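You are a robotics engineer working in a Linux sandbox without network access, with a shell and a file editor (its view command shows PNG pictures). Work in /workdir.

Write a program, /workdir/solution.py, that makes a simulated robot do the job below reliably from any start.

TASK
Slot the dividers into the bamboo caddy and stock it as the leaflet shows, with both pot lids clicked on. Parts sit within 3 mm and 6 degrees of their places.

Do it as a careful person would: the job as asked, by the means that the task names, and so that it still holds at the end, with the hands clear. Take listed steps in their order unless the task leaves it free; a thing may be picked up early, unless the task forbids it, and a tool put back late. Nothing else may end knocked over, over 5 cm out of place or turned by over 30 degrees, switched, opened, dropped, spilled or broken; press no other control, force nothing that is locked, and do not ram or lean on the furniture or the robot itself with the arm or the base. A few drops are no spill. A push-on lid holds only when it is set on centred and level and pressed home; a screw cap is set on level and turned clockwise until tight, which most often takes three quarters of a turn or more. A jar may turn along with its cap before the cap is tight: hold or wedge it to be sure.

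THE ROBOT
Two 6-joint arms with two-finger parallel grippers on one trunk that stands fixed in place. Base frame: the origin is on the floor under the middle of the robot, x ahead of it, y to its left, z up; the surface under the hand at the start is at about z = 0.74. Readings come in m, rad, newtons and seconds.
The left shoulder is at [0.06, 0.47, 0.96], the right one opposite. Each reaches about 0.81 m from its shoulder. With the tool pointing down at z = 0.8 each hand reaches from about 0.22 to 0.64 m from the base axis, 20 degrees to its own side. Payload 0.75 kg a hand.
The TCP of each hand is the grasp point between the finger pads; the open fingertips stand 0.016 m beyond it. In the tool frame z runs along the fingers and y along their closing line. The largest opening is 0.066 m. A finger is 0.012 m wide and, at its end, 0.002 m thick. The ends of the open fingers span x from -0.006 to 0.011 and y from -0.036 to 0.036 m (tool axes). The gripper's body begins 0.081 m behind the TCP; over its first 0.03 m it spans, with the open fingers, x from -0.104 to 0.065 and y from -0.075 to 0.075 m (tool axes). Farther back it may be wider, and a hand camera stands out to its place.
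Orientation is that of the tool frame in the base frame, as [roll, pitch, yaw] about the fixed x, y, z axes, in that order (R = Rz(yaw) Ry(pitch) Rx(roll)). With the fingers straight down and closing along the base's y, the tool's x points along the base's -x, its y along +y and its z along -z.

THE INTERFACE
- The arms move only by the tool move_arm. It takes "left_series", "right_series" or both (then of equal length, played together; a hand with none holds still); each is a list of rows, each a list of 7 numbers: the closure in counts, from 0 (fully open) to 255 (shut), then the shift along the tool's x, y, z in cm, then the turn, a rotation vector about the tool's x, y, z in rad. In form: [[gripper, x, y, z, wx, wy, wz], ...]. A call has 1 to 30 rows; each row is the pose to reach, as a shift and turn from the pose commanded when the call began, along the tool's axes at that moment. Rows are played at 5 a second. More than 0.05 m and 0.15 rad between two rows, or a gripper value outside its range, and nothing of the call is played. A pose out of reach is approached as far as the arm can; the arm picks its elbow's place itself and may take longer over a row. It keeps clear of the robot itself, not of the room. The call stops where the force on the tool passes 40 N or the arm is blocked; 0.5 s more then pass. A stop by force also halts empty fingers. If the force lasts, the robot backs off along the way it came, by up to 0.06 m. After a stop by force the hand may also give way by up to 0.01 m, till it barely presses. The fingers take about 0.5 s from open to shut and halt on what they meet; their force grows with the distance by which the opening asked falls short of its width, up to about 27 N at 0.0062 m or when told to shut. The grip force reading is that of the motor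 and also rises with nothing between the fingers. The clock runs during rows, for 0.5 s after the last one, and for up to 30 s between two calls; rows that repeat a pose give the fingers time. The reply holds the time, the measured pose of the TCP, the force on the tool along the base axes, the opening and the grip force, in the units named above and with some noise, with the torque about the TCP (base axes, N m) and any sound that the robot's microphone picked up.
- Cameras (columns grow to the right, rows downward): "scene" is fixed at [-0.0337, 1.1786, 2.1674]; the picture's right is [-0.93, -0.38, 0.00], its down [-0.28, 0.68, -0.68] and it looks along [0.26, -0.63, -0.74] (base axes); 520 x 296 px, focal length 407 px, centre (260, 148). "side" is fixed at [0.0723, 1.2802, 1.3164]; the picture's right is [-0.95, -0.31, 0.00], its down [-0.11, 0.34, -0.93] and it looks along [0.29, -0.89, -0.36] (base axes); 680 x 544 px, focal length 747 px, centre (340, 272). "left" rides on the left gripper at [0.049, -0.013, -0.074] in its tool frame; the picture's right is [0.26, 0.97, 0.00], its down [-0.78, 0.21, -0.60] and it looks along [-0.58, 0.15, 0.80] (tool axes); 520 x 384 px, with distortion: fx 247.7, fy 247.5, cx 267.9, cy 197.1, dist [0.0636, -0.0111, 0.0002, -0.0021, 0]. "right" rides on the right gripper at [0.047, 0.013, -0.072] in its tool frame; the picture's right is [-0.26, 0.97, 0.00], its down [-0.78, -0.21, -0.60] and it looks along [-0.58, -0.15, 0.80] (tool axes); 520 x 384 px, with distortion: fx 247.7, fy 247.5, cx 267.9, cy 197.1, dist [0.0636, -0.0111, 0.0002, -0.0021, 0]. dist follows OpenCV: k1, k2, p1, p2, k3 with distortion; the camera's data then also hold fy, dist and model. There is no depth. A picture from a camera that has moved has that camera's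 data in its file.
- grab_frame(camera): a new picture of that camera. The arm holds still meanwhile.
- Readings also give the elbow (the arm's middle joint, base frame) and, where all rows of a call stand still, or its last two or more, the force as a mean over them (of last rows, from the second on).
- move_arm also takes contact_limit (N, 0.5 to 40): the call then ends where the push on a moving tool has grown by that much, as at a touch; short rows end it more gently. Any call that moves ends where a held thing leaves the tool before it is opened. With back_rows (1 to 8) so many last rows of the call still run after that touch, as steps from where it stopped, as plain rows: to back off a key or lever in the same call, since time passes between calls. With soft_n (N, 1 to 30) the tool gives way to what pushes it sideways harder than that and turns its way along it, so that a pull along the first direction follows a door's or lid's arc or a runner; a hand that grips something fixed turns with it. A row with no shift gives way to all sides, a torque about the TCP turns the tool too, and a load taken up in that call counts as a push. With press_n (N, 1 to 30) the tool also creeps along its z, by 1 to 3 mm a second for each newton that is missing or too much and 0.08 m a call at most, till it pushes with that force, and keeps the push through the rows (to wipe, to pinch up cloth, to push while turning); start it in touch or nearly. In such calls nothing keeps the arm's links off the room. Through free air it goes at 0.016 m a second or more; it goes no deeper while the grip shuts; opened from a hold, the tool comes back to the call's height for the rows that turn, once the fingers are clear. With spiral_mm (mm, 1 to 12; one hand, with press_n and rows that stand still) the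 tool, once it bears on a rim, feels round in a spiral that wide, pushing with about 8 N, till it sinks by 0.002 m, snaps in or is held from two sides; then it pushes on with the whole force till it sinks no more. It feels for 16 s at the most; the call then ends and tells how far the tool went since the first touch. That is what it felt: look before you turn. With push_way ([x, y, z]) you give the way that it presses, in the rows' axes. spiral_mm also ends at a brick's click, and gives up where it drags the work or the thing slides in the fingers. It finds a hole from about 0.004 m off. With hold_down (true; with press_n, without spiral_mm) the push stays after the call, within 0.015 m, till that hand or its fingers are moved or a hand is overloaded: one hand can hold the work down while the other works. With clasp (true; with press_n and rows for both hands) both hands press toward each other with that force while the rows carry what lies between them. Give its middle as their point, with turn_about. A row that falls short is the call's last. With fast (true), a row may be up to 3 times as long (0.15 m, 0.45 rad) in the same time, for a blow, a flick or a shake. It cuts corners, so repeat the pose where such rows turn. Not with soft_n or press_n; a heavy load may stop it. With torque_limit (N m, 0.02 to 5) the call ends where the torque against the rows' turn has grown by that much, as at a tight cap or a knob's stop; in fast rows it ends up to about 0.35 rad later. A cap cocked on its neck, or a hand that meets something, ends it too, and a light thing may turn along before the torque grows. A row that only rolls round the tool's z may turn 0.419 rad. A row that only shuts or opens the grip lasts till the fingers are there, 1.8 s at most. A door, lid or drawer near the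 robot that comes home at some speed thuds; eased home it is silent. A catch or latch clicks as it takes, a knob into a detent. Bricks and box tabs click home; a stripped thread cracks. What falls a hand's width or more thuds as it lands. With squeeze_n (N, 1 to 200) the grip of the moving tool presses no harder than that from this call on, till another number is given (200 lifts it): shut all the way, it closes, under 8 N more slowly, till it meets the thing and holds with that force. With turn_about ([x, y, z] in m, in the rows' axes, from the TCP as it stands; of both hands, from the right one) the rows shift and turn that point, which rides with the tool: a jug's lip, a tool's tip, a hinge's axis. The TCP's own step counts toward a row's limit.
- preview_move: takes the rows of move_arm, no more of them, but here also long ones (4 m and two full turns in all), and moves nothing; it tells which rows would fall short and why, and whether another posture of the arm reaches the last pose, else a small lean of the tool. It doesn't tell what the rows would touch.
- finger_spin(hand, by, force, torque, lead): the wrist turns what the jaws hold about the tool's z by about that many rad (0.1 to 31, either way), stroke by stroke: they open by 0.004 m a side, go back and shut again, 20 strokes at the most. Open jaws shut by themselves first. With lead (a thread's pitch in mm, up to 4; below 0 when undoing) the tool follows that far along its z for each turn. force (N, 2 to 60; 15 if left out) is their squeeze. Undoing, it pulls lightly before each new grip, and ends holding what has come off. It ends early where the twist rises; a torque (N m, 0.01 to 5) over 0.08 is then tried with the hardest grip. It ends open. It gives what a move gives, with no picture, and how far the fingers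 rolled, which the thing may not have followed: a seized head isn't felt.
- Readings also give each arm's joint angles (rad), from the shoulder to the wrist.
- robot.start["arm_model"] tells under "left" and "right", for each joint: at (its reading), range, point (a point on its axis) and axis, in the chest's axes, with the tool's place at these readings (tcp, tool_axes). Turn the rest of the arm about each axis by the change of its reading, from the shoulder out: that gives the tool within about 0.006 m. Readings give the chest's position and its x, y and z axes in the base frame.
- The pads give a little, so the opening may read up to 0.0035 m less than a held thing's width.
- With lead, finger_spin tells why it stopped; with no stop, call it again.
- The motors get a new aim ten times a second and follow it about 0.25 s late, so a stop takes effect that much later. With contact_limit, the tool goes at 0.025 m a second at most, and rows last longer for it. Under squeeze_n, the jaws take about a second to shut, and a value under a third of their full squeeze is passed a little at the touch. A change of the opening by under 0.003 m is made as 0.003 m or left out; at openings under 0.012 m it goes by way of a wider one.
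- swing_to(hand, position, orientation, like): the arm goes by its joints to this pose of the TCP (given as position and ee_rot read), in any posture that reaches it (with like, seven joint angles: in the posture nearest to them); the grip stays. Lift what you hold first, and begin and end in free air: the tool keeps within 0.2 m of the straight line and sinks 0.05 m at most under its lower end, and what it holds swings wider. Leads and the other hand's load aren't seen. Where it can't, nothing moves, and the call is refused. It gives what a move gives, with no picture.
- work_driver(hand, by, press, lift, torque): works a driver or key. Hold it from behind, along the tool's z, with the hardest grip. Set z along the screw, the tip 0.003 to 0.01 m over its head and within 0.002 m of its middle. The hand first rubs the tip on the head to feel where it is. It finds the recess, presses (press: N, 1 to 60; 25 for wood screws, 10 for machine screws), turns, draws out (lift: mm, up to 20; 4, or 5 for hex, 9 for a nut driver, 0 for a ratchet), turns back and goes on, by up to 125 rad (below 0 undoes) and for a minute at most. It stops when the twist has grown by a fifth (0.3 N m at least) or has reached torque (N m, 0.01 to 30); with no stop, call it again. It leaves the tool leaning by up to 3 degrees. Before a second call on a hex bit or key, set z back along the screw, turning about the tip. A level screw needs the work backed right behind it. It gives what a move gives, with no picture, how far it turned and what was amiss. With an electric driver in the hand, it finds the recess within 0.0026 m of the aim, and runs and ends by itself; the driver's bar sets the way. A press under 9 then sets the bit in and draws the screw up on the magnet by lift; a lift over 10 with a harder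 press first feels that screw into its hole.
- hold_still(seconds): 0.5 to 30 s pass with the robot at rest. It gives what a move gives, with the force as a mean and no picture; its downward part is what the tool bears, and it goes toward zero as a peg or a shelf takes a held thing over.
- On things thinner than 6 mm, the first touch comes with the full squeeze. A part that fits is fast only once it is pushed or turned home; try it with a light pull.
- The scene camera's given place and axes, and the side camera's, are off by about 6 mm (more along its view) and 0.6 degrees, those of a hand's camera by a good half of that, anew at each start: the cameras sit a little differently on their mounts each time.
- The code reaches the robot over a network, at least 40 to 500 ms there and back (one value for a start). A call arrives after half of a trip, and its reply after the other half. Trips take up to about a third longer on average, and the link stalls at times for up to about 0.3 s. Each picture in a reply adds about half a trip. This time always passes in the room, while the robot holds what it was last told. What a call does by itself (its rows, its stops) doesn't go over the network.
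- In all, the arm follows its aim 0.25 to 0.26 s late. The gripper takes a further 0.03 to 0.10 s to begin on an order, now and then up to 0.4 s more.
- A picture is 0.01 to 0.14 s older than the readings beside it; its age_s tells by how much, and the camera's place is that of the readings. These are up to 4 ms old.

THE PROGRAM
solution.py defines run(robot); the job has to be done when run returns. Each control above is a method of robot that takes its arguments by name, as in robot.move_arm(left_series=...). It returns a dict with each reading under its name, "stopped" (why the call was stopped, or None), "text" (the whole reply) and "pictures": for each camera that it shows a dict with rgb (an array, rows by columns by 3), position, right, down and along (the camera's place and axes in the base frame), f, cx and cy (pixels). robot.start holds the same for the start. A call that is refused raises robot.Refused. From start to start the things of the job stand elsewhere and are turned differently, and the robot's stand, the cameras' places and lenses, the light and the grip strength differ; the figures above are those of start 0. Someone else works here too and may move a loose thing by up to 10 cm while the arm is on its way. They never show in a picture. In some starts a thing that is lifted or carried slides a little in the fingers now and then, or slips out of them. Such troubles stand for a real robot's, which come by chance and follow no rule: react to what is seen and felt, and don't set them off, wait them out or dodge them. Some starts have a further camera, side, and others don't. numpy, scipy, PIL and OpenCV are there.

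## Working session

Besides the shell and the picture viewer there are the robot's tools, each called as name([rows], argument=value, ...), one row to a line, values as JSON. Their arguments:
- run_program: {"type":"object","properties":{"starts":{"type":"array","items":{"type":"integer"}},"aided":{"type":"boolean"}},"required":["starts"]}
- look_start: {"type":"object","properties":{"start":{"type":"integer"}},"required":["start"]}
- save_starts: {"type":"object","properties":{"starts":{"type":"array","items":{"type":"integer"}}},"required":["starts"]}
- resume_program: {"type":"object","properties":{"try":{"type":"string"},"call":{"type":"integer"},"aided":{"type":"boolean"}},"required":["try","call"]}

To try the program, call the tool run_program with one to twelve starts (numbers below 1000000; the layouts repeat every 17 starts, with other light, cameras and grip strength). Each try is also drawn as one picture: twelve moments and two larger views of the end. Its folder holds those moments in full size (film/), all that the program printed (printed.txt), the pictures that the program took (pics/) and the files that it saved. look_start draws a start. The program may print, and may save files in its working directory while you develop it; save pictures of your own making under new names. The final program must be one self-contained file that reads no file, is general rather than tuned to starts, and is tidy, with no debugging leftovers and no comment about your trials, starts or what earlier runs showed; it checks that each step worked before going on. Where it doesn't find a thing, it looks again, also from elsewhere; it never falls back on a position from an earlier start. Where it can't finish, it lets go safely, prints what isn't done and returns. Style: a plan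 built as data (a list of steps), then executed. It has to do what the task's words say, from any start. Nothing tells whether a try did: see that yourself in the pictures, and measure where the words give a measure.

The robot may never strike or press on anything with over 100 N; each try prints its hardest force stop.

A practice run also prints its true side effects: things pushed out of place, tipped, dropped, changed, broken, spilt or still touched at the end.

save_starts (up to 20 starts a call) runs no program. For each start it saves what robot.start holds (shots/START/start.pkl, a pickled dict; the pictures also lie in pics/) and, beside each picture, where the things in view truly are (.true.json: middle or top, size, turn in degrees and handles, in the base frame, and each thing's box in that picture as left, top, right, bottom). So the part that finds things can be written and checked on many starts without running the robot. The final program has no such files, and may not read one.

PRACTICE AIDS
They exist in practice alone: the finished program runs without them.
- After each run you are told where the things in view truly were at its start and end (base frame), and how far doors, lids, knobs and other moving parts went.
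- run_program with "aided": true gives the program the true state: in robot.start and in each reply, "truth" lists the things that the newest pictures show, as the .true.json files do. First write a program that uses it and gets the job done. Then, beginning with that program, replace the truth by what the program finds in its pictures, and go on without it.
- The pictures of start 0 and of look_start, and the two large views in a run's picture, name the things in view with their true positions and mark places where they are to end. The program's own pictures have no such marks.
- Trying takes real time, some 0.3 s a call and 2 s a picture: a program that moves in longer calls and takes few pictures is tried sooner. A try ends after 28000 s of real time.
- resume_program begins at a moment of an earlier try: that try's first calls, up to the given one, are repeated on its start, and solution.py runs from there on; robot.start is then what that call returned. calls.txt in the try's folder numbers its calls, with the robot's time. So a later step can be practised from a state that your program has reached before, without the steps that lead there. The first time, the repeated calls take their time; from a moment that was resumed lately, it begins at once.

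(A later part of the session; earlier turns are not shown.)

run_program(starts=[9,2], aided=true)

```text
start 9: the program ran to its end; ended at 44 s after 21 calls; force stops 0; side effects: none; picture: runs/017_start9/film.png
truly, at the start (base frame, m): bamboo caddy middle [0.415, 0.154, 0.762], turned -95.0 degrees; long divider middle [0.229, 0.132, 0.764], turned -87.0 degrees; short divider middle [0.268, 0.362, 0.764], turned -92.0 degrees; short divider middle [0.308, 0.361, 0.764], turned -92.0 degrees; short divider middle [0.348, 0.359, 0.764], turned -92.0 degrees; mini shampoo middle [0.388, -0.123, 0.785], turned -76.0 degrees; mini conditioner middle [0.28, -0.208, 0.785], turned -95.0 degrees; mini shower gel middle [0.325, -0.298, 0.785], turned 55.0 degrees; mini lotion middle [0.545, 0.204, 0.785], turned -46.0 degrees; swab pot middle [0.493, 0.485, 0.769], turned 117.0 degrees; cotton pad pot middle [0.279, 0.564, 0.769], turned 71.0 degrees; shower cap box middle [0.28, -0.015, 0.77], turned 128.0 degrees; bath cube box middle [0.489, -0.183, 0.77], turned -149.0 degrees; pot lid middle [0.322, 0.491, 0.754], turned -44.0 degrees; pot lid middle [0.518, 0.34, 0.754], turned -175.0 degrees; slotted rest middle [0.229, 0.132, 0.748], turned -87.0 degrees
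truly, at the end (base frame, m): bamboo caddy middle [0.415, 0.154, 0.762], turned -95.0 degrees; long divider middle [0.229, 0.132, 0.764], turned -87.0 degrees; short divider middle [0.268, 0.362, 0.764], turned -92.0 degrees; short divider middle [0.308, 0.361, 0.764], turned -92.0 degrees; short divider middle [0.348, 0.359, 0.764], turned -92.0 degrees; mini shampoo middle [0.388, -0.123, 0.785], turned -76.0 degrees; mini conditioner middle [0.28, -0.208, 0.785], turned -95.0 degrees; mini shower gel middle [0.325, -0.298, 0.785], turned 55.0 degrees; mini lotion middle [0.545, 0.204, 0.785], turned -46.0 degrees; swab pot middle [0.493, 0.485, 0.769], turned 117.0 degrees; cotton pad pot middle [0.279, 0.564, 0.769], turned 71.0 degrees; shower cap box middle [0.28, -0.015, 0.77], turned 128.0 degrees; bath cube box middle [0.489, -0.183, 0.77], turned -149.0 degrees; pot lid middle [0.322, 0.491, 0.754], turned -44.0 degrees; pot lid middle [0.518, 0.34, 0.754], turned -175.0 degrees; slotted rest middle [0.308, 0.361, 0.748], turned -92.0 degrees
14, in _weights_are_valid
    raise TypeError(
        "Axis must be specified when shapes of a and weights "
        "differ.")
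TypeError: Axis must be specified when shapes of a and weights differ.

calls 21 clock 43.6 cpu 2 wall 26

start 2: the program ran to its end; ended at 36 s after 20 calls; force stops 0; side effects: none; picture: runs/017_start2/film.png
truly, at the start (base frame, m): bamboo caddy middle [0.327, -0.036, 0.762], turned 90.0 degrees; long divider middle [0.213, -0.028, 0.764], turned -86.0 degrees; short divider middle [0.239, 0.172, 0.764], turned -106.0 degrees; short divider middle [0.278, 0.161, 0.764], turned -106.0 degrees; short divider middle [0.316, 0.15, 0.764], turned -106.0 degrees; mini shampoo middle [0.206, -0.173, 0.785], turned -157.0 degrees; mini conditioner middle [0.479, -0.235, 0.785], turned -17.0 degrees; mini shower gel middle [0.328, -0.426, 0.785], turned -161.0 degrees; mini lotion middle [0.28, -0.237, 0.785], turned -170.0 degrees; swab pot middle [0.506, 0.373, 0.769], turned 62.0 degrees; cotton pad pot middle [0.333, 0.411, 0.769], turned 93.0 degrees; shower cap box middle [0.506, -0.104, 0.77], turned 121.0 degrees; bath cube box middle [0.353, -0.205, 0.77], turned 30.0 degrees; pot lid middle [0.414, 0.21, 0.754], turned -16.0 degrees; pot lid middle [0.509, 0.092, 0.754], turned -112.0 degrees; slotted rest middle [0.278, 0.161, 0.748], turned -106.0 degrees
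truly, at the end (base frame, m): bamboo caddy middle [0.327, -0.036, 0.762], turned 90.0 degrees; long divider middle [0.213, -0.028, 0.764], turned -86.0 degrees; short divider middle [0.239, 0.172, 0.764], turned -106.0 degrees; short divider middle [0.278, 0.161, 0.764], turned -106.0 degrees; short divider middle [0.316, 0.15, 0.764], turned -106.0 degrees; mini shampoo middle [0.206, -0.173, 0.785], turned -157.0 degrees; mini conditioner middle [0.479, -0.235, 0.785], turned -17.0 degrees; mini shower gel middle [0.328, -0.426, 0.785], turned -161.0 degrees; mini lotion middle [0.28, -0.237, 0.785], turned -170.0 degrees; swab pot middle [0.506, 0.373, 0.769], turned 62.0 degrees; cotton pad pot middle [0.333, 0.411, 0.769], turned 93.0 degrees; shower cap box middle [0.506, -0.104, 0.77], turned 121.0 degrees; bath cube box middle [0.353, -0.205, 0.77], turned 30.0 degrees; pot lid middle [0.414, 0.21, 0.754], turned -16.0 degrees; pot lid middle [0.509, 0.092, 0.754], turned -112.0 degrees; slotted rest middle [0.278, 0.161, 0.748], turned -106.0 degrees
14, in _weights_are_valid
    raise TypeError(
        "Axis must be specified when shapes of a and weights "
        "differ.")
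TypeError: Axis must be specified when shapes of a and weights differ.

calls 20 clock 36.2 cpu 2 wall 23
```

```bash
cd /workdir && ls -la . src dev && wc -l src/*.py && cat build.sh
```

```text
.:
total 132
drwxr-xr-x  8 agent agent  4096 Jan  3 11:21 .
drwxr-xr-x 22 root  root   4096 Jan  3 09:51 ..
-rwxr-xr-x  1 agent agent   177 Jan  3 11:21 build.sh
drwxr-xr-x  2 agent agent  4096 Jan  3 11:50 dev
drwxr-xr-x  2 agent agent  4096 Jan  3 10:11 pics
drwxr-xr-x 26 agent agent  4096 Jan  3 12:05 runs
drwxr-xr-x 19 agent agent  4096 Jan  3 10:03 shots
-rw-r--r--  1 agent agent 90624 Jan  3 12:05 solution.py
drwxr-xr-x  2 agent agent  4096 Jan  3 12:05 src
drwxr-xr-x  3 agent agent  4096 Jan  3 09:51 start0

dev:
total 760
drwxr-xr-x 2 agent agent   4096 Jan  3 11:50 .
drwxr-xr-x 8 agent agent   4096 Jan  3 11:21 ..
-rw-r--r-- 1 agent agent 584273 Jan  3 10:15 c1.pkl
-rw-r--r-- 1 agent agent   1098 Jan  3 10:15 c1.py
-rw-r--r-- 1 agent agent   2092 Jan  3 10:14 c2.py
-rw-r--r-- 1 agent agent   1127 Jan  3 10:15 c3.py
-rw-r--r-- 1 agent agent   2227 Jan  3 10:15 c4.py
-rw-r--r-- 1 agent agent    959 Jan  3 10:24 c5.py
-rw-r--r-- 1 agent agent   4604 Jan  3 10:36 collect.py
-rw-r--r-- 1 agent agent    351 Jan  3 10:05 common.py
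-rw-r--r-- 1 agent agent    645 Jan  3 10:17 d1.py
-rw-r--r-- 1 agent agent   1303 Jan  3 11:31 ex1.py
-rw-r--r-- 1 agent agent   3430 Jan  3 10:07 exbase.py
-rw-r--r-- 1 agent agent   3822 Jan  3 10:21 f1.py
-rw-r--r-- 1 agent agent   4343 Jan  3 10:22 f2.py
-rw-r--r-- 1 agent agent    606 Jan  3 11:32 f3.py
-rw-r--r-- 1 agent agent   5124 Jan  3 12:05 footer.py
-rw-r--r-- 1 agent agent   1299 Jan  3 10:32 k1.py
-rw-r--r-- 1 agent agent   1236 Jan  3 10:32 k2.py
-rw-r--r-- 1 agent agent   1150 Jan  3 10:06 kin.py
-rw-r--r-- 1 agent agent   1589 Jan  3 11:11 lib.py
-rw-r--r-- 1 agent agent    593 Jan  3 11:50 m1.py
-rw-r--r-- 1 agent agent   1087 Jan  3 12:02 m2.py
-rw-r--r-- 1 agent agent    610 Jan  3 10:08 mont.py
-rw-r--r-- 1 agent agent   1278 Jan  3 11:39 ov.py
-rw-r--r-- 1 agent agent   1944 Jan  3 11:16 p1.py
-rw-r--r-- 1 agent agent   1187 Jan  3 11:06 plan0.py
-rw-r--r-- 1 agent agent   1401 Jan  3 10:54 v1.py
-rw-r--r-- 1 agent agent   1293 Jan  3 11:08 v10.py
-rw-r--r-- 1 agent agent    410 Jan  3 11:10 v11.py
-rw-r--r-- 1 agent agent    686 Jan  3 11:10 v12.py
-rw-r--r-- 1 agent agent    651 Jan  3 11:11 v13.py
-rw-r--r-- 1 agent agent   1459 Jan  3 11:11 v14.py
-rw-r--r-- 1 agent agent    340 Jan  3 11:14 v15.py
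-rw-r--r-- 1 agent agent    836 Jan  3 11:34 v16.py
-rw-r--r-- 1 agent agent    647 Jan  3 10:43 v2.py
-rw-r--r-- 1 agent agent   1412 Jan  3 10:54 v3.py
-rw-r--r-- 1 agent agent   1039 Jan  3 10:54 v4.py
-rw-r--r-- 1 agent agent   1675 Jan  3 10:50 v5.py
-rw-r--r-- 1 agent agent    802 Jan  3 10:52 v6.py
-rw-r--r-- 1 agent agent    716 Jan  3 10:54 v7.py
-rw-r--r-- 1 agent agent    648 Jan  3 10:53 v8.py
-rw-r--r-- 1 agent agent   2114 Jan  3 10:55 v9.py
-rw-r--r-- 1 agent agent   2923 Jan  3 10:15 vis0.py
-rw-r--r-- 1 agent agent    272 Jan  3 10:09 zoom.py

src:
total 112
drwxr-xr-x 2 agent agent  4096 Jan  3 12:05 .
drwxr-xr-x 8 agent agent  4096 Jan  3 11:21 ..
-rw-r--r-- 1 agent agent  4695 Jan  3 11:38 a_geometry.py
-rw-r--r-- 1 agent agent  7623 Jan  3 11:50 b_shapes.py
-rw-r--r-- 1 agent agent 23620 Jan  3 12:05 c_vision.py
-rw-r--r-- 1 agent agent  9356 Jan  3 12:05 d_search.py
-rw-r--r-- 1 agent agent  8507 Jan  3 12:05 e_arm.py
-rw-r--r-- 1 agent agent 12805 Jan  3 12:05 f_planning.py
-rw-r--r-- 1 agent agent  1302 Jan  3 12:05 g_plan.py
-rw-r--r-- 1 agent agent 17592 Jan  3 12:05 h_job.py
  140 src/a_geometry.py
  154 src/b_shapes.py
  427 src/c_vision.py
  171 src/d_search.py
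  153 src/e_arm.py
  243 src/f_planning.py
   36 src/g_plan.py
  368 src/h_job.py
 1692 total
#!/bin/bash
cd /workdir; cat src/*.py > solution.py; for f in "$@"; do cat dev/$f.py >> solution.py; done; python -c "import ast;ast.parse(open('/workdir/solution.py').read())"
```

```bash
cd /workdir && cat src/a_geometry.py src/b_shapes.py src/c_vision.py
```

```text
"""Fit the dividers into the guest caddy, stock it and click the pot lids on.

The hand cameras find the things by colour and measure them by their edges. One
Kalman filter holds the things' poses together with the errors of each arm's
joints and camera mount. The job itself is the list PLAN, which run() executes.
"""
import copy
import functools
import itertools
from dataclasses import dataclass

import cv2
import numpy as np
from scipy.linalg import block_diag
from scipy.ndimage import gaussian_filter1d
from scipy.spatial import ConvexHull
from scipy.spatial.transform import Rotation

MM = 0.001
DEG = np.pi / 180
X, Y, Z = 0, 1, 2
TABLE_Z = 0.74


# ---------------------------------------------------------------- geometry

def frame(position=(0, 0, 0), turn=(0, 0, 0)):
    """Homogeneous poses from positions and rotation vectors (both may be stacks)."""
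    position, turn = np.broadcast_arrays(np.asarray(position, float), np.asarray(turn, float))
    stack = position.shape[:-1]
    pose = np.zeros(stack + (4, 4))
    pose[..., :3, :3] = Rotation.from_rotvec(turn.reshape(-1, 3).copy()).as_matrix().reshape(stack + (3, 3))
    pose[..., :3, 3] = position
    pose[..., 3, 3] = 1
    return pose


def about(axis, angle):
    return frame(turn=np.multiply.outer(angle, np.eye(3)[axis]))


def along(axis, length):
    return frame(np.multiply.outer(length, np.eye(3)[axis]))


def on_table(x, y, yaw=0.0):
    return frame((x, y, TABLE_Z), (0, 0, yaw))


def inverse(pose):
    return np.linalg.inv(pose)


def nudge(step):
    """The pose for a six-vector of shift and turn."""
    return frame(step[..., :3], step[..., 3:])


def step_of(pose):
    """The six-vector of shift and turn for a pose."""
    turn = Rotation.from_matrix(pose[..., :3, :3].reshape(-1, 3, 3)).as_rotvec()
    return np.concatenate([pose[..., :3, 3], turn.reshape(pose.shape[:-2] + (3,))], -1)


def place(pose, points):
    return points @ np.swapaxes(pose[..., :3, :3], -1, -2) + pose[..., None, :3, 3]


def yaw_of(pose):
    return np.arctan2(pose[..., Y, X], pose[..., X, X])


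def lean_of(pose):
    return np.arccos(np.clip(pose[..., Z, Z], -1, 1))


def wrap(angle, period=2 * np.pi):
    return (angle + period / 2) % period - period / 2


def length(vectors):
    return np.linalg.norm(vectors, axis=-1)


def unit(vectors):
    return vectors / (length(vectors)[..., None] + 1e-12)


def combinations(*values):
    """Every combination of the values, as one flat array for each of them."""
    return [grid.ravel() for grid in np.meshgrid(*values, indexing="ij")]


# -------------------------------------------------------------- kinematics

SIDES = {"left": 1, "right": -1}
OTHER = {"left": "right", "right": "left"}
SHOULDER = np.array([0.06, 0.47, 0.96])
UPPER_ARM = np.array([0.05955, 0, 0.3])
FOREARM = 0.3
HAND = 0.1997
FLANGE = about(Y, np.pi / 2)
JOINT_LOW = np.array([-100, -80, 30, -150, 8, -170]) * DEG
JOINT_HIGH = np.array([100, 69, 165, 150, 122, 170]) * DEG


def shoulder_of(side):
    return SHOULDER * [1, SIDES[side], 1]


def forward(side, joints):
    """Tool poses for joint angles (waist, shoulder, elbow, roll, pitch, roll)."""
    mirror = -SIDES[side]
    q = np.moveaxis(joints, -1, 0)
    return (frame(shoulder_of(side)) @ about(Z, mirror * q[0]) @ about(Y, q[1]) @ frame(UPPER_ARM)
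            @ about(Y, q[2] - np.pi / 2) @ along(X, FOREARM) @ about(X, mirror * q[3])
            @ about(Y, q[4]) @ about(X, mirror * q[5]) @ along(X, HAND) @ FLANGE)


def backward(side, tool):
    """Joint angles for tool poses; beyond the arm's reach the elbow is straight."""
    mirror = -SIDES[side]
    x, y, z = np.moveaxis(tool[..., :3, 3] - HAND * tool[..., :3, Z] - shoulder_of(side), -1, 0)
    upper, crank = length(UPPER_ARM), np.arctan2(UPPER_ARM[X], UPPER_ARM[Z])
    bend = np.arccos(np.clip((x * x + y * y + z * z - upper ** 2 - FOREARM ** 2) / (2 * upper * FOREARM), -1, 1))
    waist = np.arctan2(y, x)
    shoulder = (np.arctan2(np.hypot(x, y), z) - crank
                - np.arctan2(FOREARM * np.sin(bend), upper + FOREARM * np.cos(bend)))
    elbow = bend + crank
    wrist = about(Y, np.pi / 2 - shoulder - elbow) @ about(Z, -waist) @ tool @ FLANGE.T
    return np.stack([mirror * waist, shoulder, elbow,
                     mirror * np.arctan2(wrist[..., Y, X], -wrist[..., Z, X]),
                     np.arccos(np.clip(wrist[..., X, X], -1, 1)),
                     mirror * np.arctan2(wrist[..., X, Y], wrist[..., X, Z])], -1)


def tool_turn(heading, tilt, spin=0.0):
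    """A tool that points down, but leans by tilt toward the heading, and is spun about its fingers."""
    return about(Z, heading) @ about(Y, np.pi - tilt) @ about(Z, spin)


# ------------------------------------------------------------------ shapes
# Sizes are in mm here. A shape's origin is the middle of its foot.

# Red, green and blue of a level face, as multiples of the grey table's.
COLOURS = {
    "white": (1.43, 1.4, 1.34), "grey": (0.9, 0.87, 0.84), "black": (0.6, 0.6, 0.6), "hand": (0.3, 0.3, 0.3),
    "bamboo": (1.2, 0.94, 0.59), "beech": (1.11, 0.89, 0.65), "walnut": (0.84, 0.62, 0.46),
    "blue": (0.72, 0.89, 1.16), "yellow": (1.46, 1.23, 0.6), "green": (0.75, 1.05, 0.74), "pink": (1.46, 1.01, 1.09),
    "purple": (0.94, 0.75, 1.1), "orange": (1.48, 0.96, 0.55),
}
EDGE_STEP = 1.5 * MM


class Solid:
    """A convex body: its planes, and samples of its edges (point, step, both normals)."""

    def __init__(self, colour, corners):
        self.colour = np.array(COLOURS[colour], float)
        self.corners = np.array(corners, float) * MM
        hull = ConvexHull(self.corners)
        self.planes, face = np.unique(hull.equations.round(6) + 0.0, axis=0, return_inverse=True)
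        face, samples = face.ravel(), []
        for one, corner in np.argwhere(face[:, None] < face[hull.neighbors]):
            start, end = self.corners[np.delete(hull.simplices[one], corner)]
            normals = self.planes[face[[one, hull.neighbors[one, corner]]], :3]
            count = max(1, round(length(end - start) / EDGE_STEP))
            step = (end - start) / count
            samples += [[start + (i + 0.5) * step, step, *normals] for i in range(count)]
        self.edges = np.array(samples)
        self.triangles = self.corners[hull.simplices]


class Shape:
    """A rigid body made of convex solids; the seams between them don't count as edges."""

    def __init__(self, *solids):
        self.solids = solids
        edges = np.concatenate([solid.edges for solid in solids])
        for own, other in ((2, 3), (3, 2)):
            point, normal = edges[:, 0], edges[:, own]
            inward = unit(np.cross(normal, np.cross(normal, edges[:, other])))
            edges = edges[self.distance(point + 0.02 * MM * (normal + inward)) > 0]
        self.edges = edges
        self.corners = np.concatenate([solid.corners for solid in solids])
        self.low, self.high = self.corners.min(0), self.corners.max(0)
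        self.middle, self.radius = (self.low + self.high) / 2, length(self.high - self.low) / 2
        self.height = self.high[Z]
        self.points = self.edges[::4, 0]

    def distance(self, points):
        """About how far points lie outside the shape; below zero inside."""
        return np.min([(points @ s.planes[:, :3].T + s.planes[:, 3]).max(-1) for s in self.solids], 0)

    @functools.lru_cache(maxsize=64)
    def skin(self, spacing):
        """Points all over the surface, about so far apart."""
        points = [self.corners]
        for a, b, c in np.concatenate([solid.triangles for solid in self.solids]):
            u, v = combinations(*[np.linspace(0, 1, 2 + int(length(end - a) / spacing)) for end in (b, c)])
            points.append((a + np.outer(u, b - a) + np.outer(v, c - a))[u + v < 1.001])
        points = np.concatenate(points)
        return points[np.unique(np.round(1.3 * points / spacing), axis=0, return_index=True)[1]]

    def cast(self, origin, rays):
        """Depth, colour and normal of what each ray meets first."""
        depth, colour, normal = np.full(len(rays), np.inf), np.zeros(rays.shape), np.zeros(rays.shape)
        near = np.flatnonzero(length(np.cross(self.middle - origin, unit(rays))) < self.radius)
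        for solid in self.solids:
            slope = rays[near] @ solid.planes[:, :3].T + 1e-12
            crossing = -(solid.planes[:, :3] @ origin + solid.planes[:, 3]) / slope
            entries = np.where(slope < 0, crossing, -np.inf)
            entry = entries.max(1)
            hit = (entry > 0) & (entry < np.where(slope > 0, crossing, np.inf).min(1)) & (entry < depth[near])
            depth[near[hit]], colour[near[hit]] = entry[hit], solid.colour
            normal[near[hit]] = solid.planes[entries[hit].argmax(1), :3]
        return depth, colour, normal


def block(colour, xs, ys, zs):
    return Solid(colour, list(itertools.product(xs, ys, zs)))


def lathe(colour, *profile):
    """A round solid through the given (radius, height) pairs."""
    angles = np.arange(32) * 2 * np.pi / 32
    return Solid(colour, [(r * np.cos(a), r * np.sin(a), z) for r, z in profile for a in angles])


def board(*outline):
    """A piece of a divider from its outline of (x, z) pairs."""
    return Solid("walnut", [(x, y, z) for x, z in outline for y in (-2.5, 2.5)])


def span(half):
    return -half, half


FLOOR = 8
PITCH = 51
CADDY = Shape(
    block("bamboo", span(108.5), span(57.5), (0, FLOOR)),
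    *[block("bamboo", span(108.5), (52.5 * s, 57.5 * s), (0, 44)) for s in (-1, 1)],
    *[block("bamboo", (103.5 * s, 108.5 * s), span(57.5), (0, 44)) for s in (-1, 1)],
    *[block("bamboo", (x0 * s, x1 * s), (48.5 * t, 52.5 * t), (0, 44))
      for x0, x1 in ((3.1, 47.9), (54.1, 103.5)) for s in (-1, 1) for t in (-1, 1)],
    *[block("bamboo", (99.5 * s, 103.5 * s), (3.1 * t, 52.5 * t), (0, 44)) for s in (-1, 1) for t in (-1, 1)])
LONG_DIVIDER = Shape(
    board((-100, 0), (100, 0), (102.5, 2.5), (102.5, 18), (-102.5, 18), (-102.5, 2.5)),
    *[board((3 * s, 0), (48 * s, 0), (48 * s, 34), (46 * s, 36), (5 * s, 36), (3 * s, 34)) for s in (-1, 1)],
    *[board((54 * s, 3), (102.5 * s, 3), (102.5 * s, 33.5), (100 * s, 36), (56 * s, 36), (54 * s, 34))
      for s in (-1, 1)])
SHORT_DIVIDER = Shape(
    board((-51.5, 18), (51.5, 18), (51.5, 33.5), (49, 36), (-49, 36), (-51.5, 33.5)),
    *[board((5 * s, 0), (49 * s, 0), (51.5 * s, 2.5), (51.5 * s, 18), (3 * s, 18), (3 * s, 2)) for s in (-1, 1)])
REST_FLOOR = 6
REST_PITCH = 40
LONG_REST = Shape(block("beech", span(60), span(22), (0, REST_FLOOR)),
                  *[block("beech", span(60), (3.2 * s, 9 * s), (0, 16)) for s in (-1, 1)])
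SHORT_REST = Shape(block("beech", span(40), span(62), (0, REST_FLOOR)),
                   *[block("beech", span(40), (y + 3.2 * s, y + 9 * s), (0, 16))
                     for y in (-REST_PITCH, 0, REST_PITCH) for s in (-1, 1)])
PLUG = 9
LID = Shape(lathe("beech", (16.5, 0), (16.5, PLUG)), lathe("beech", (20.5, PLUG), (20.5, 13)),
            lathe("beech", (8, 13), (8, 28)))
LEAFLET = Shape(Solid("white", [(x, y + dy, z) for x in span(210) for y, z in ((-96, 0), (90, 265)) for dy in (0, 3)]))
PLATFORM = Shape(block("hand", (-100, 177), span(650), (42, 97)))


def bottle(colour):
    return Shape(lathe(colour, (19, 0), (19, 64), (12, 73)), lathe(colour, (11.6, 73), (11.6, 90)))


def carton(colour):
    return Shape(block(colour, span(20), span(20), (0, 60)))


def pot(colour):
    return Shape(lathe(colour, (20, 0), (20, 58)), lathe("grey", (17, 57), (17, 58.05)))


@functools.lru_cache(maxsize=64)
def fingers(opening_mm):
    """Both fingers in the tool frame."""
    wedge = [(-1.08, 0, 15.96), (8.76, 0, 15.96), (-1.08, 2, 15.96), (8.76, 2, 15.96),
             (24.23, 6.03, -40), (-20.44, 5.17, -40), (20.28, 25.82, -40), (-20.44, 25.82, -40)]
    knuckle = [(x * s, y, z) for x, z in ((25.5, -39), (30.5, -46), (31.5, -62)) for y in (4, 26) for s in (-1, 1)]
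    return Shape(*[Solid("hand", [(x, (y + opening_mm / 2) * s, z) for x, y, z in part])
                   for part in (wedge, knuckle) for s in (-1, 1)])


HAND_BODY = Shape(block("hand", span(33), span(75), (-130, -62)), block("hand", (33, 65), span(28), (-115, -66)),
                  block("hand", (-104, -55), span(24), (-135, -86)), block("hand", span(40), span(35), (-235, -130)))


# ---------------------------------------------------------------- pictures

OPPONENT = np.array([[1, 1, 1], [1, -1, 0], [0.5, 0.5, -1]], np.float32).T * np.float32([1 / 3, 1, 1])
GRID = 4 * MM
GRID_X, GRID_Y = np.meshgrid(np.arange(0.1, 0.95, GRID), np.arange(-0.72, 0.72, GRID))


def tones(rgb):
    """Brightness and two hue values, all logarithmic and zero for the table."""
    return np.log((np.maximum(rgb, 0) + 0.08) / 1.08).astype(np.float32) @ OPPONENT


def hue_gap(seen, expected, noise):
    """Squared difference of hue and saturation, in units of what light and noise do to them."""
    strength = length(expected[..., 1:])
    way = unit(expected[..., 1:] + 1e-6)
    gap = seen[..., 1:] - expected[..., 1:]
    paler = (gap * way).sum(-1) / (noise + 0.18 * strength)
    other = (gap[..., 0] * way[..., 1] - gap[..., 1] * way[..., 0]) / (noise + 0.03 * strength)
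    return paler ** 2 + other ** 2


def camera_pose(picture):
    axes = np.array([picture["right"], picture["down"], picture["along"]]).T
    return frame(picture["position"], Rotation.from_matrix(axes).as_rotvec())


class View:
    """A hand camera's picture, freed from distortion and scaled to the table's colour."""

    def __init__(self, side, picture, mount, opening, blinds):
        self.side, self.mount, self.blinds = side, mount, blinds
        self.hand = Thing("fingers", "fingers", "hand", fingers(round(opening / MM, 1)), base=np.eye(4), carrier=side)
        camera = camera_pose(picture)
        self.joints = backward(side, camera @ inverse(mount))
        self.lens = np.array([[picture["f"], 0, picture["cx"] - 0.5],
                              [0, picture.get("fy", picture["f"]), picture["cy"] - 0.5], [0, 0, 1]])
        self.size = picture["rgb"].shape[1::-1]
        maps = cv2.initUndistortRectifyMap(self.lens, np.array(picture.get("dist", np.zeros(5)), float), None,
                                           self.lens, self.size, cv2.CV_32FC1)
        self.rgb = cv2.remap(picture["rgb"].astype(np.float32), *maps, cv2.INTER_CUBIC)
        self.framed = cv2.erode(cv2.remap(np.ones(self.size[::-1], np.uint8), *maps, cv2.INTER_NEAREST),
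                                np.ones((5, 5)), borderValue=0) > 0
        self.clear = self.framed & ~self.outline(self.hand.shape, inverse(mount), margin=8)
        self.rgb /= self.table_colour(camera)

    def project(self, points):
        image = points @ self.lens.T
        return image[..., :2] / np.maximum(image[..., 2:], 1e-3)

    def rays(self, pixels):
        return np.concatenate([pixels, np.ones(pixels.shape[:-1] + (1,))], -1) @ inverse(self.lens).T

    def outline(self, shape, pose, margin):
        """The pixels that a shape covers, at a pose in the camera's frame."""
< truncated lines 351-465 >
...pe)
        for thing, pose in poses.items():
            back = inverse(pose)
            hit, paint, normal = thing.shape.cast(back[:3, 3], rays @ back[:3, :3].T)
            nearer = hit < depth
            depth[nearer] = hit[nearer]
            shade = 0.72 + 0.28 * normal[nearer] @ back[:3, :3] @ up if thing.kind != "fingers" else np.ones(nearer.sum())
            colour[nearer] = paint[nearer] * shade[:, None]
        return depth, colour

    def search(self, view, pixel, tangent, across, expected, glossy):
        """Find the steps in colour across each edge, and rate them against the expected colours."""
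        reach = int(min(55, 3 * self.doubt.max() + 3)) + SIDE_STEP + 1
        steps = np.arange(-reach, reach + 1)
        lines = pixel[:, None] + steps[:, None] * across[:, None]
        profile = np.mean([view.sample(view.rgb, lines + k * tangent[:, None]) for k in (-1.5, 0, 1.5)], 0)
        change = length(gaussian_filter1d(profile @ OPPONENT, 0.8, axis=1, order=1) * (1, 1.3, 1.3))
        inner = np.arange(SIDE_STEP + 1, len(steps) - SIDE_STEP - 1)
        before, peak, after = (change[:, inner + k] for k in (-1, 0, 1))
        self.offsets = steps[inner] + np.clip((before - after) / (2 * (before - 2 * peak + after) - 1e-9), -0.5, 0.5)
        seen = [tones(profile[:, inner + k]) for k in (-SIDE_STEP, SIDE_STEP)]
        expected = expected[:, :, None]
        contrast, wanted = seen[1] - seen[0], expected[1] - expected[0]
        agreement = (contrast * wanted).sum(-1) / (wanted ** 2).sum(-1)
        if glossy:
            agreement = np.maximum(agreement, -0.7 * agreement)
        self.quality = ((peak >= before) & (peak > after) & (peak > 0.012)) * np.clip(2.5 * agreement, 0, 1)
        self.quality *= np.exp(-0.12 * (hue_gap(seen[0], expected[0], 0.06) + hue_gap(seen[1], expected[1], 0.06)))
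        too_dark = np.maximum(expected[0], expected[1])[..., 0] - np.maximum(seen[0], seen[1])[..., 0]
        self.quality *= np.clip((0.9 - too_dark) / 0.3, 0, 1)
        self.distinct = (length(wanted[..., 1:]) > 0.1) | (np.abs(wanted[..., 0]) > 0.4)

    def best_guess(self, doubt):
        """The shift, out of many within the doubt, that lays most edges on edges of the picture."""
        blur = max(1.0, 0.2 * np.median(self.doubt))
        worth = blur * 2.5 * gaussian_filter1d(self.quality * np.where(self.distinct, 1, 1 / blur ** 2), blur, axis=1)
        worth = np.pad(np.minimum(worth, 0.7), ((0, 0), (1, 1)))
        shifts = 1.2 * TRIALS @ np.linalg.cholesky(doubt + 1e-12 * np.eye(6)).T
        columns = np.clip(np.round(shifts @ self.slopes.T).astype(int) + worth.shape[1] // 2, 0, worth.shape[1] - 1)
        return shifts[(worth[np.arange(self.count), columns].mean(1) - 0.004 * length(TRIALS) ** 2).argmax()]

    def match(self, shift, narrowing):
        """Information and pull on the thing's pose, from the edges near where a shift would put it."""
        width = np.clip(self.doubt * narrowing, 0.7, 12)[:, None]
        weight = self.quality * np.exp(-0.5 * ((self.offsets - (self.slopes @ shift)[:, None]) / width) ** 2)
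        weight *= np.where(self.distinct, 1, np.minimum(1, (1.2 / width) ** 2))
        self.support = np.average(weight.sum(1) > 0.15, weights=np.where(self.distinct, 1, 0.4))
        weight /= (weight.sum(1, keepdims=True) + 0.25) * (1.5 * width) ** 2
        self.weight = weight
        return self.slopes.T @ (self.slopes * weight.sum(1)[:, None]), self.slopes.T @ (weight * self.offsets).sum(1)


class World:
    """The filter: poses of the things, and how each arm truly stands for given readings."""

    def __init__(self, things):
        self.things = things
        arm = np.concatenate([JOINT_OFFSET, JOINT_SAG, JOINT_WOBBLE, MOUNT_ERROR])
        self.arm_slot = {side: np.arange(24).reshape(4, 6) + 24 * i for i, side in enumerate(SIDES)}
        for i, thing in enumerate(things):
            thing.slot = slice(48 + 6 * i, 54 + 6 * i)
        self.cov = np.diag(np.concatenate([arm, arm, np.zeros(6 * len(things))]) ** 2)
        self.state = np.zeros(len(self.cov))
        self.joints = {side: np.zeros(6) for side in SIDES}
        self.pictured, self.openings = dict(self.joints), dict.fromkeys(SIDES, 0.0)

    def joint_error(self, side, joints, state=None):
        """What has to be added to the joints' readings."""
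        state = self.state if state is None else state
        offset, sag, wobble, _ = np.moveaxis(state[..., self.arm_slot[side]], -2, 0)
        heights = (forward(side, joints[..., None, :] + 0.01 * np.eye(7, 6)) @ (-0.02, 0, -0.09, 1))[..., Z]
        return offset + wobble + sag * (heights[..., 6:] - heights[..., :6]) / 0.01

    def tool(self, side, joints=None, state=None):
        joints = self.joints[side] if joints is None else joints
        return forward(side, joints + self.joint_error(side, joints, state))

    def joints_for(self, side, tool):
        """The readings at which a hand truly has a pose."""
        joints = backward(side, tool)
        return joints - self.joint_error(side, joints - self.joint_error(side, joints))

    def camera(self, view, state=None):
        state = self.state if state is None else state
        return self.tool(view.side, view.joints, state) @ view.mount @ nudge(state[..., self.arm_slot[view.side][3]])

    def local(self, thing, state=None):
        """A thing's pose in its carrier's frame."""
        state = self.state if state is None else state
        return thing.base if thing.slot is None else thing.base @ nudge(state[..., thing.slot])

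    def pose(self, thing, view=None, state=None):
        own = self.local(thing, state)
        if thing.carrier in SIDES:
            return self.tool(thing.carrier, view.joints if view and view.side == thing.carrier else None, state) @ own
        return own if thing.carrier is None else self.pose(thing.carrier, view, state) @ own

    def place_on(self, carrier, pose):
        """A pose in the base frame, from one on a thing or on the table."""
        return pose if carrier is None else self.pose(carrier) @ pose

    def knows(self, thing):
        return thing.base is not None and (not isinstance(thing.carrier, Thing) or self.knows(thing.carrier))

    def found(self):
        return [thing for thing in self.things if self.knows(thing)]

    def riders(self, thing):
        """What stands in or on a thing, directly or not."""
        direct = [other for other in self.things if other.carrier is thing and other.base is not None]
        return direct + [rider for other in direct for rider in self.riders(other)]

    def blinds(self, side):
        """The parts of the robot that may be in a hand's way or view: its platform and the other hand."""
        other = OTHER[side]
        return [Thing("robot", "robot", "hand", shape, base=pose) for shape, pose in (
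            (PLATFORM, on_table(0, 0)), (HAND_BODY, self.tool(other)),
            (fingers(round(self.openings[other] / MM)), self.tool(other)))]

    def scene(self, view, state=None):
        """Everything that a picture may show, with its pose in the camera's frame."""
        back = inverse(self.camera(view, state))
        return {thing: back @ self.pose(thing, view, state) for thing in self.found() + [view.hand] + view.blinds}

    def shows(self, view, thing, points):
        """The pixels of some points of a thing, and which of them nothing hides."""
        poses = self.scene(view)
        points = place(poses[thing], points)
        pixels = view.project(points)
        seen = (points[:, Z] > 0.02) & (view.sample(view.framed, pixels[None])[0] > 0.99)
        depth, _ = Edges.render(view.rays(pixels[seen]), poses, np.zeros(3))
        seen[seen] = depth > points[seen, Z] - 2 * MM
        return pixels, seen

    def put(self, thing, pose, doubt, carrier=None, axes=np.eye(4)):
        """Start the belief about a thing afresh, from a pose in the base frame."""
        holder = np.eye(4) if carrier is None else self.tool(carrier) if carrier in SIDES else self.pose(carrier)
        thing.base, thing.carrier = inverse(holder) @ pose, carrier
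        self.state[thing.slot] = self.cov[thing.slot] = self.cov[:, thing.slot] = 0
        self.loosen(thing, doubt, axes)

    def lose(self, thing):
        """Give up the belief about a thing, but remember where it was."""
        thing.last, thing.base, thing.carrier = self.pose(thing), None, None

    def turn(self, thing, angle):
        """Count a symmetric thing's yaw from another side of it."""
        change = np.eye(len(self.state))
        change[thing.slot, thing.slot] = block_diag(*[about(Z, -angle)[:3, :3]] * 2)
        thing.base, self.state, self.cov = thing.base @ about(Z, angle), change @ self.state, change @ self.cov @ change.T

    def loosen(self, thing, doubt, axes=np.eye(4)):
        """Add to the doubt about a thing's pose, along and about some axes given in its own frame."""
        steps = step_of(axes @ nudge(1e-3 * np.diag(doubt)) @ inverse(axes)) * 1e3
        steps[:, 5] *= thing.kind not in ROUND
        self.cov[thing.slot, thing.slot] += steps.T @ steps

    def arrive(self, view):
        """The wobble of the last picture fades as the joints move on."""
        wobble = self.arm_slot[view.side][2]
        left = np.exp(-length(view.joints - self.pictured[view.side]) / 0.5)
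        self.pictured[view.side] = view.joints
        self.state[wobble] *= left
        self.cov[wobble] *= left
        self.cov[:, wobble] *= left
        self.cov[wobble, wobble] += (1 - left ** 2) * JOINT_WOBBLE ** 2

    def linearised(self, view, things):
        """How the things' poses, as the camera sees them, change with the state."""
        states = self.state + 1e-5 * np.eye(len(self.state) + 1, len(self.state))
        back = inverse(self.camera(view, states))
        poses = [back @ self.pose(thing, view, states) for thing in things]
        return np.vstack([step_of(inverse(pose[-1]) @ pose[:-1]).T / 1e-5 for pose in poses])

    def update(self, slopes, information, pull, slack):
        """Fold in a measurement of poses in the camera's frame, given in information form."""
        shared = self.cov @ slopes.T
        gain = shared @ inverse(np.eye(len(slopes)) + information @ (slopes @ shared + slack))
        self.state += gain @ pull
        self.cov -= gain @ information @ shared.T
        self.cov = (self.cov + self.cov.T) / 2

    def find_fingers(self, views):
        """Learn a camera's mount from the fingers, which alone stay put in all its pictures."""
        blend = copy.copy(views[0])
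        blend.rgb = np.median([view.rgb for view in views], 0)
        hand, slot = blend.hand, self.arm_slot[blend.side][3]
        for _ in range(2):
            self.cov[np.ix_(slot, slot)] = np.diag(MOUNT_ERROR ** 2)
            support = self.measure(blend, [hand]).get(hand, 0)
        return support

    def measure(self, view, things):
        """Fit things to a picture's edges. Gives the share of edges found, for each thing in view."""
        self.arrive(view)
        support = {}
        while things:
            edges, measurement = self.fit(view, things)
            support.update({thing: found.support for thing, found in edges.items()})
            things = [thing for thing in edges if support[thing] >= SEEN]
            if things and len(things) == len(edges):
                self.update(*measurement)
                break
        return support

    def refit(self, view, thing, support, doubt, axes=np.eye(4)):
        """Fit a thing again as if it had jumped, and keep that if it explains the picture clearly better."""
        before = self.state.copy(), self.cov.copy()
        self.loosen(thing, doubt, axes)
        again = self.measure(view, [thing]).get(thing, 0)
        if again > max(support + 0.12, SEEN):
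            return again
        self.state, self.cov = before
        return support

    def fit(self, view, things):
        """Pull the things' edges onto the picture's, within an ever narrower band."""
        state, edges, measurement = self.state, {}, None
        slopes = dict(zip(things, np.split(self.linearised(view, things), len(things))))
        doubts = {thing: slopes[thing] @ self.cov @ slopes[thing].T for thing in things}
        for narrowings in (np.geomspace(0.4, 0.15, 6), np.geomspace(0.25, 0.04, 10), np.geomspace(0.06, 0.01, 6)):
            poses, up = self.scene(view, state), self.camera(view, state)[Z, :3]
            edges = {thing: Edges(view, thing, poses, up, doubts[thing]) for thing in things}
            edges = {thing: found for thing, found in edges.items() if found.count >= 15}
            if not edges:
                break
            stacked = np.vstack([slopes[thing] for thing in edges])
            slack = np.diag(np.concatenate([PICTURE_ERROR * max(1, length(poses[thing][:3, 3]) / NEAR) for thing in edges]) ** 2)
            prior = stacked @ self.cov @ stacked.T + slack
            start = stacked @ (state - self.state)
            shift = start if measurement else np.concatenate([edges[thing].best_guess(doubts[thing]) for thing in edges])
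            for narrowing in narrowings:
                parts = [found.match(own, narrowing)
                         for found, own in zip(edges.values(), (shift - start).reshape(-1, 6))]
                information = block_diag(*[part[0] for part in parts])
                pull = np.concatenate([part[1] for part in parts]) + information @ start
                push = np.linalg.solve(np.eye(len(prior)) + information @ prior, pull)
                shift = prior @ push
            state = self.state + self.cov @ stacked.T @ push
            measurement = stacked, information, pull, slack
        return edges, measurement


def make_things():
    things = [Thing("caddy", "caddy", "bamboo", CADDY), Thing("leaflet", "leaflet", "white", LEAFLET)]
    for rest, shape, divider, slots in (("long", LONG_REST, LONG_DIVIDER, {"": 0}),
                                        ("short", SHORT_REST, SHORT_DIVIDER, {" 1": -1, " 2": 0, " 3": 1})):
        holder = Thing(f"{rest} rest", "rest", "walnut", shape)
        things += [holder] + [Thing(f"{rest} divider{number}", "divider", "walnut", divider, carrier=holder,
                                    base=frame((0, slot * REST_PITCH * MM, REST_FLOOR * MM)))
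                              for number, slot in slots.items()]
    things += [Thing(name, "bottle", colour, bottle(colour)) for name, colour in
               (("shampoo", "blue"), ("conditioner", "yellow"), ("shower gel", "green"), ("lotion", "pink"))]
    things += [Thing(name, "box", colour, carton(colour)) for name, colour in
               (("shower cap box", "purple"), ("bath cube box", "orange"))]
    things += [Thing(name, "pot", colour, pot(colour)) for name, colour in (("swab pot", "white"), ("pad pot", "black"))]
    return things + [Thing(f"lid {i}", "lid", "beech", LID) for i in (1, 2)]
```

```bash
cd /workdir && sed -n 50,175p src/c_vision.py
```

```text
        return image[..., :2] / np.maximum(image[..., 2:], 1e-3)

    def rays(self, pixels):
        return np.concatenate([pixels, np.ones(pixels.shape[:-1] + (1,))], -1) @ inverse(self.lens).T

    def outline(self, shape, pose, margin):
        """The pixels that a shape covers, at a pose in the camera's frame."""
        mask = np.zeros(self.size[::-1], np.uint8)
        for solid in shape.solids:
            points = place(pose, solid.edges[:, 0])
            points = points[points[:, Z] > 4 * MM]
            if len(points) > 2:
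                cv2.fillConvexPoly(mask, cv2.convexHull(self.project(points).astype(np.int32)), 1)
        return cv2.dilate(mask, np.ones((2 * margin + 1,) * 2)) > 0

    def sample(self, image, pixels):
        pixels = pixels.astype(np.float32)
        return cv2.remap(image.astype(np.float32), pixels[..., 0], pixels[..., 1], cv2.INTER_LINEAR)

    def table_colour(self, camera):
        """The median of the grey pixels where the table should be."""
        rows, columns = np.nonzero(self.clear[::4, ::4])
        rays = self.rays(4 * np.stack([columns, rows], -1)) @ camera[:3, :3].T
        spots = camera[:3, 3] + rays * (TABLE_Z - camera[Z, 3]) / np.minimum(rays[:, Z:], -1e-3)
        rgb = self.rgb[4 * rows, 4 * columns]
        grey = (np.ptp(rgb, axis=1) < 0.25 * rgb.max(1)) & (rgb.max(1) > 45)
        on_top = grey & (np.abs(spots[:, :2] - (0.45, 0)) < (0.22, 0.58)).all(1)
        return np.median(rgb[on_top if on_top.sum() > 100 else grey if grey.any() else ...], 0)

    def likeness(self, colour):
        """How much each pixel looks like a colour, from 0 to 1."""
        seen, expected = tones(cv2.GaussianBlur(self.rgb, (0, 0), 0.8)), tones(np.array(COLOURS[colour]))
        brighter = seen[..., 0] - expected[0]
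        odd = np.maximum(brighter - 0.15, -brighter - (0.35 if colour == "white" else 0.7)).clip(0) / 0.08
        return np.exp(-0.25 * (hue_gap(seen, expected, 0.014) + odd ** 2)).astype(np.float32)

    def from_above(self, image, camera, height, fine=1):
        """An image of this view laid onto the level grid at a height, with so many pixels to a cell."""
        pitch, first = GRID / fine, (1 / fine - 1) * GRID / 2
        cells = np.array([[pitch, 0, GRID_X.min() + first], [0, pitch, GRID_Y.min() + first], [0, 0, height], [0, 0, 1]])
        return cv2.warpPerspective(image.astype(np.float32), self.lens @ inverse(camera)[:3] @ cells,
                                   tuple(fine * n for n in GRID_X.shape[::-1]), flags=cv2.INTER_LINEAR | cv2.WARP_INVERSE_MAP)


# --------------------------------------------------- what the robot believes

# Standard deviations: of an arm's model (offset, sag and wobble of the joints, the camera's mount) ...
JOINT_OFFSET = np.array([1, 1, 1, 4, 4, 4]) * DEG
JOINT_SAG = np.array([0, 1.5, 1.5, 3, 3, 3]) * DEG
JOINT_WOBBLE = np.array([0.06, 0.06, 0.06, 0.12, 0.12, 0.12]) * DEG
MOUNT_ERROR = np.array([3 * MM, 3 * MM, 6 * MM, 0.2 * DEG, 0.2 * DEG, 0.35 * DEG])


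def spread(flat, height, lean, yaw):
    """Standard deviations of a pose, from mm and degrees."""
    return np.array([flat * MM, flat * MM, height * MM, lean * DEG, lean * DEG, yaw * DEG])


# ... and of what one picture tells about a thing that is NEAR, however many edges it shows.
PICTURE_ERROR = spread(0.15, 0.3, 0.2, 0.1)
NEAR = 0.2
TRIALS = np.random.default_rng(0).normal(size=(3000, 6))
SIDE_STEP = 2
SEEN = 0.4
ROUND = ("bottle", "pot", "lid")


@dataclass(eq=False)
class Thing:
    name: str
    kind: str
    colour: str
    shape: Shape
    slot: slice = None      # its error's place in the filter's state
    base: np.ndarray = None  # its pose in its carrier's frame; None until it is found
    carrier: object = None   # None for the table, a side for that hand, or another thing
    last: np.ndarray = None  # its pose when it was lost


class Edges:
    """The visible edges of one thing in one picture, and the picture's own edges near them."""

    def __init__(self, view, thing, poses, up, doubt):
        pose = poses[thing]
        local = thing.shape.edges
        point = place(pose, local[:, 0])
        step, first, second = np.moveaxis(local[:, 1:] @ pose[:3, :3].T, 1, 0)
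        front = [(normal * point).sum(1) < 0 for normal in (first, second)]
        pixel = view.project(point)
        tangent = view.project(point + step) - pixel
        keep = (front[0] != front[1]) | (front[0] & front[1] & ((first * second).sum(1) < 0.6))
        keep &= (point[:, Z] > 0.02) & (pixel > 0).all(1) & (pixel < np.array(view.size) - 1).all(1)
        keep &= np.arange(len(point)) * 0.618034 % 1 < length(tangent) / 4
        if thing.kind == "fingers":
            keep &= local[:, 0, Z] > -0.02
        elif thing.carrier not in SIDES:
            keep &= local[:, 0, Z] > 3 * MM
        local, point, pixel, tangent = local[keep, 0], point[keep], pixel[keep], unit(tangent[keep])
        across = tangent[:, ::-1] * (1, -1)

        offsets = np.array([0, -SIDE_STEP, SIDE_STEP])[:, None, None]
        depth, colour = self.render(view.rays(pixel + offsets * across).reshape(-1, 3), poses, up)
        depth, expected = depth.reshape(3, -1), tones(colour).reshape(3, -1, 3)[1:]
        keep = (depth[0] > point[:, Z] - 1.5 * MM) & (depth.min(0) > point[:, Z] - 0.02)
        keep &= length(expected[1] - expected[0]) > 0.12
        keep &= view.framed[pixel[:, 1].astype(int), pixel[:, 0].astype(int)]
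        local, point, pixel, tangent, across = (a[keep] for a in (local, point, pixel, tangent, across))
        self.count = len(point)
        if not self.count:
            return

        pull = across * np.diag(view.lens)[:2] / point[:, Z:]
        pull = np.column_stack([pull, -(pull * point[:, :2]).sum(1) / point[:, Z]]) @ pose[:3, :3]
        self.slopes = np.hstack([pull, np.cross(local, pull)])
        self.doubt = np.sqrt(np.einsum("ni,ij,nj->n", self.slopes, doubt, self.slopes))
        self.pixel, self.across = pixel, across
        self.search(view, pixel, tangent, across, expected[:, keep], glossy=thing.colour == "black")

    @staticmethod
    def render(rays, poses, up):
        """Depth and shaded colour along the camera's rays."""
        depth, colour = np.full(len(rays), np.inf), np.ones(rays.shape)
        for thing, pose in poses.items():
            back = inverse(pose)
            hit, paint, normal = thing.shape.cast(back[:3, 3], rays @ back[:3, :3].T)
            nearer = hit < depth
```

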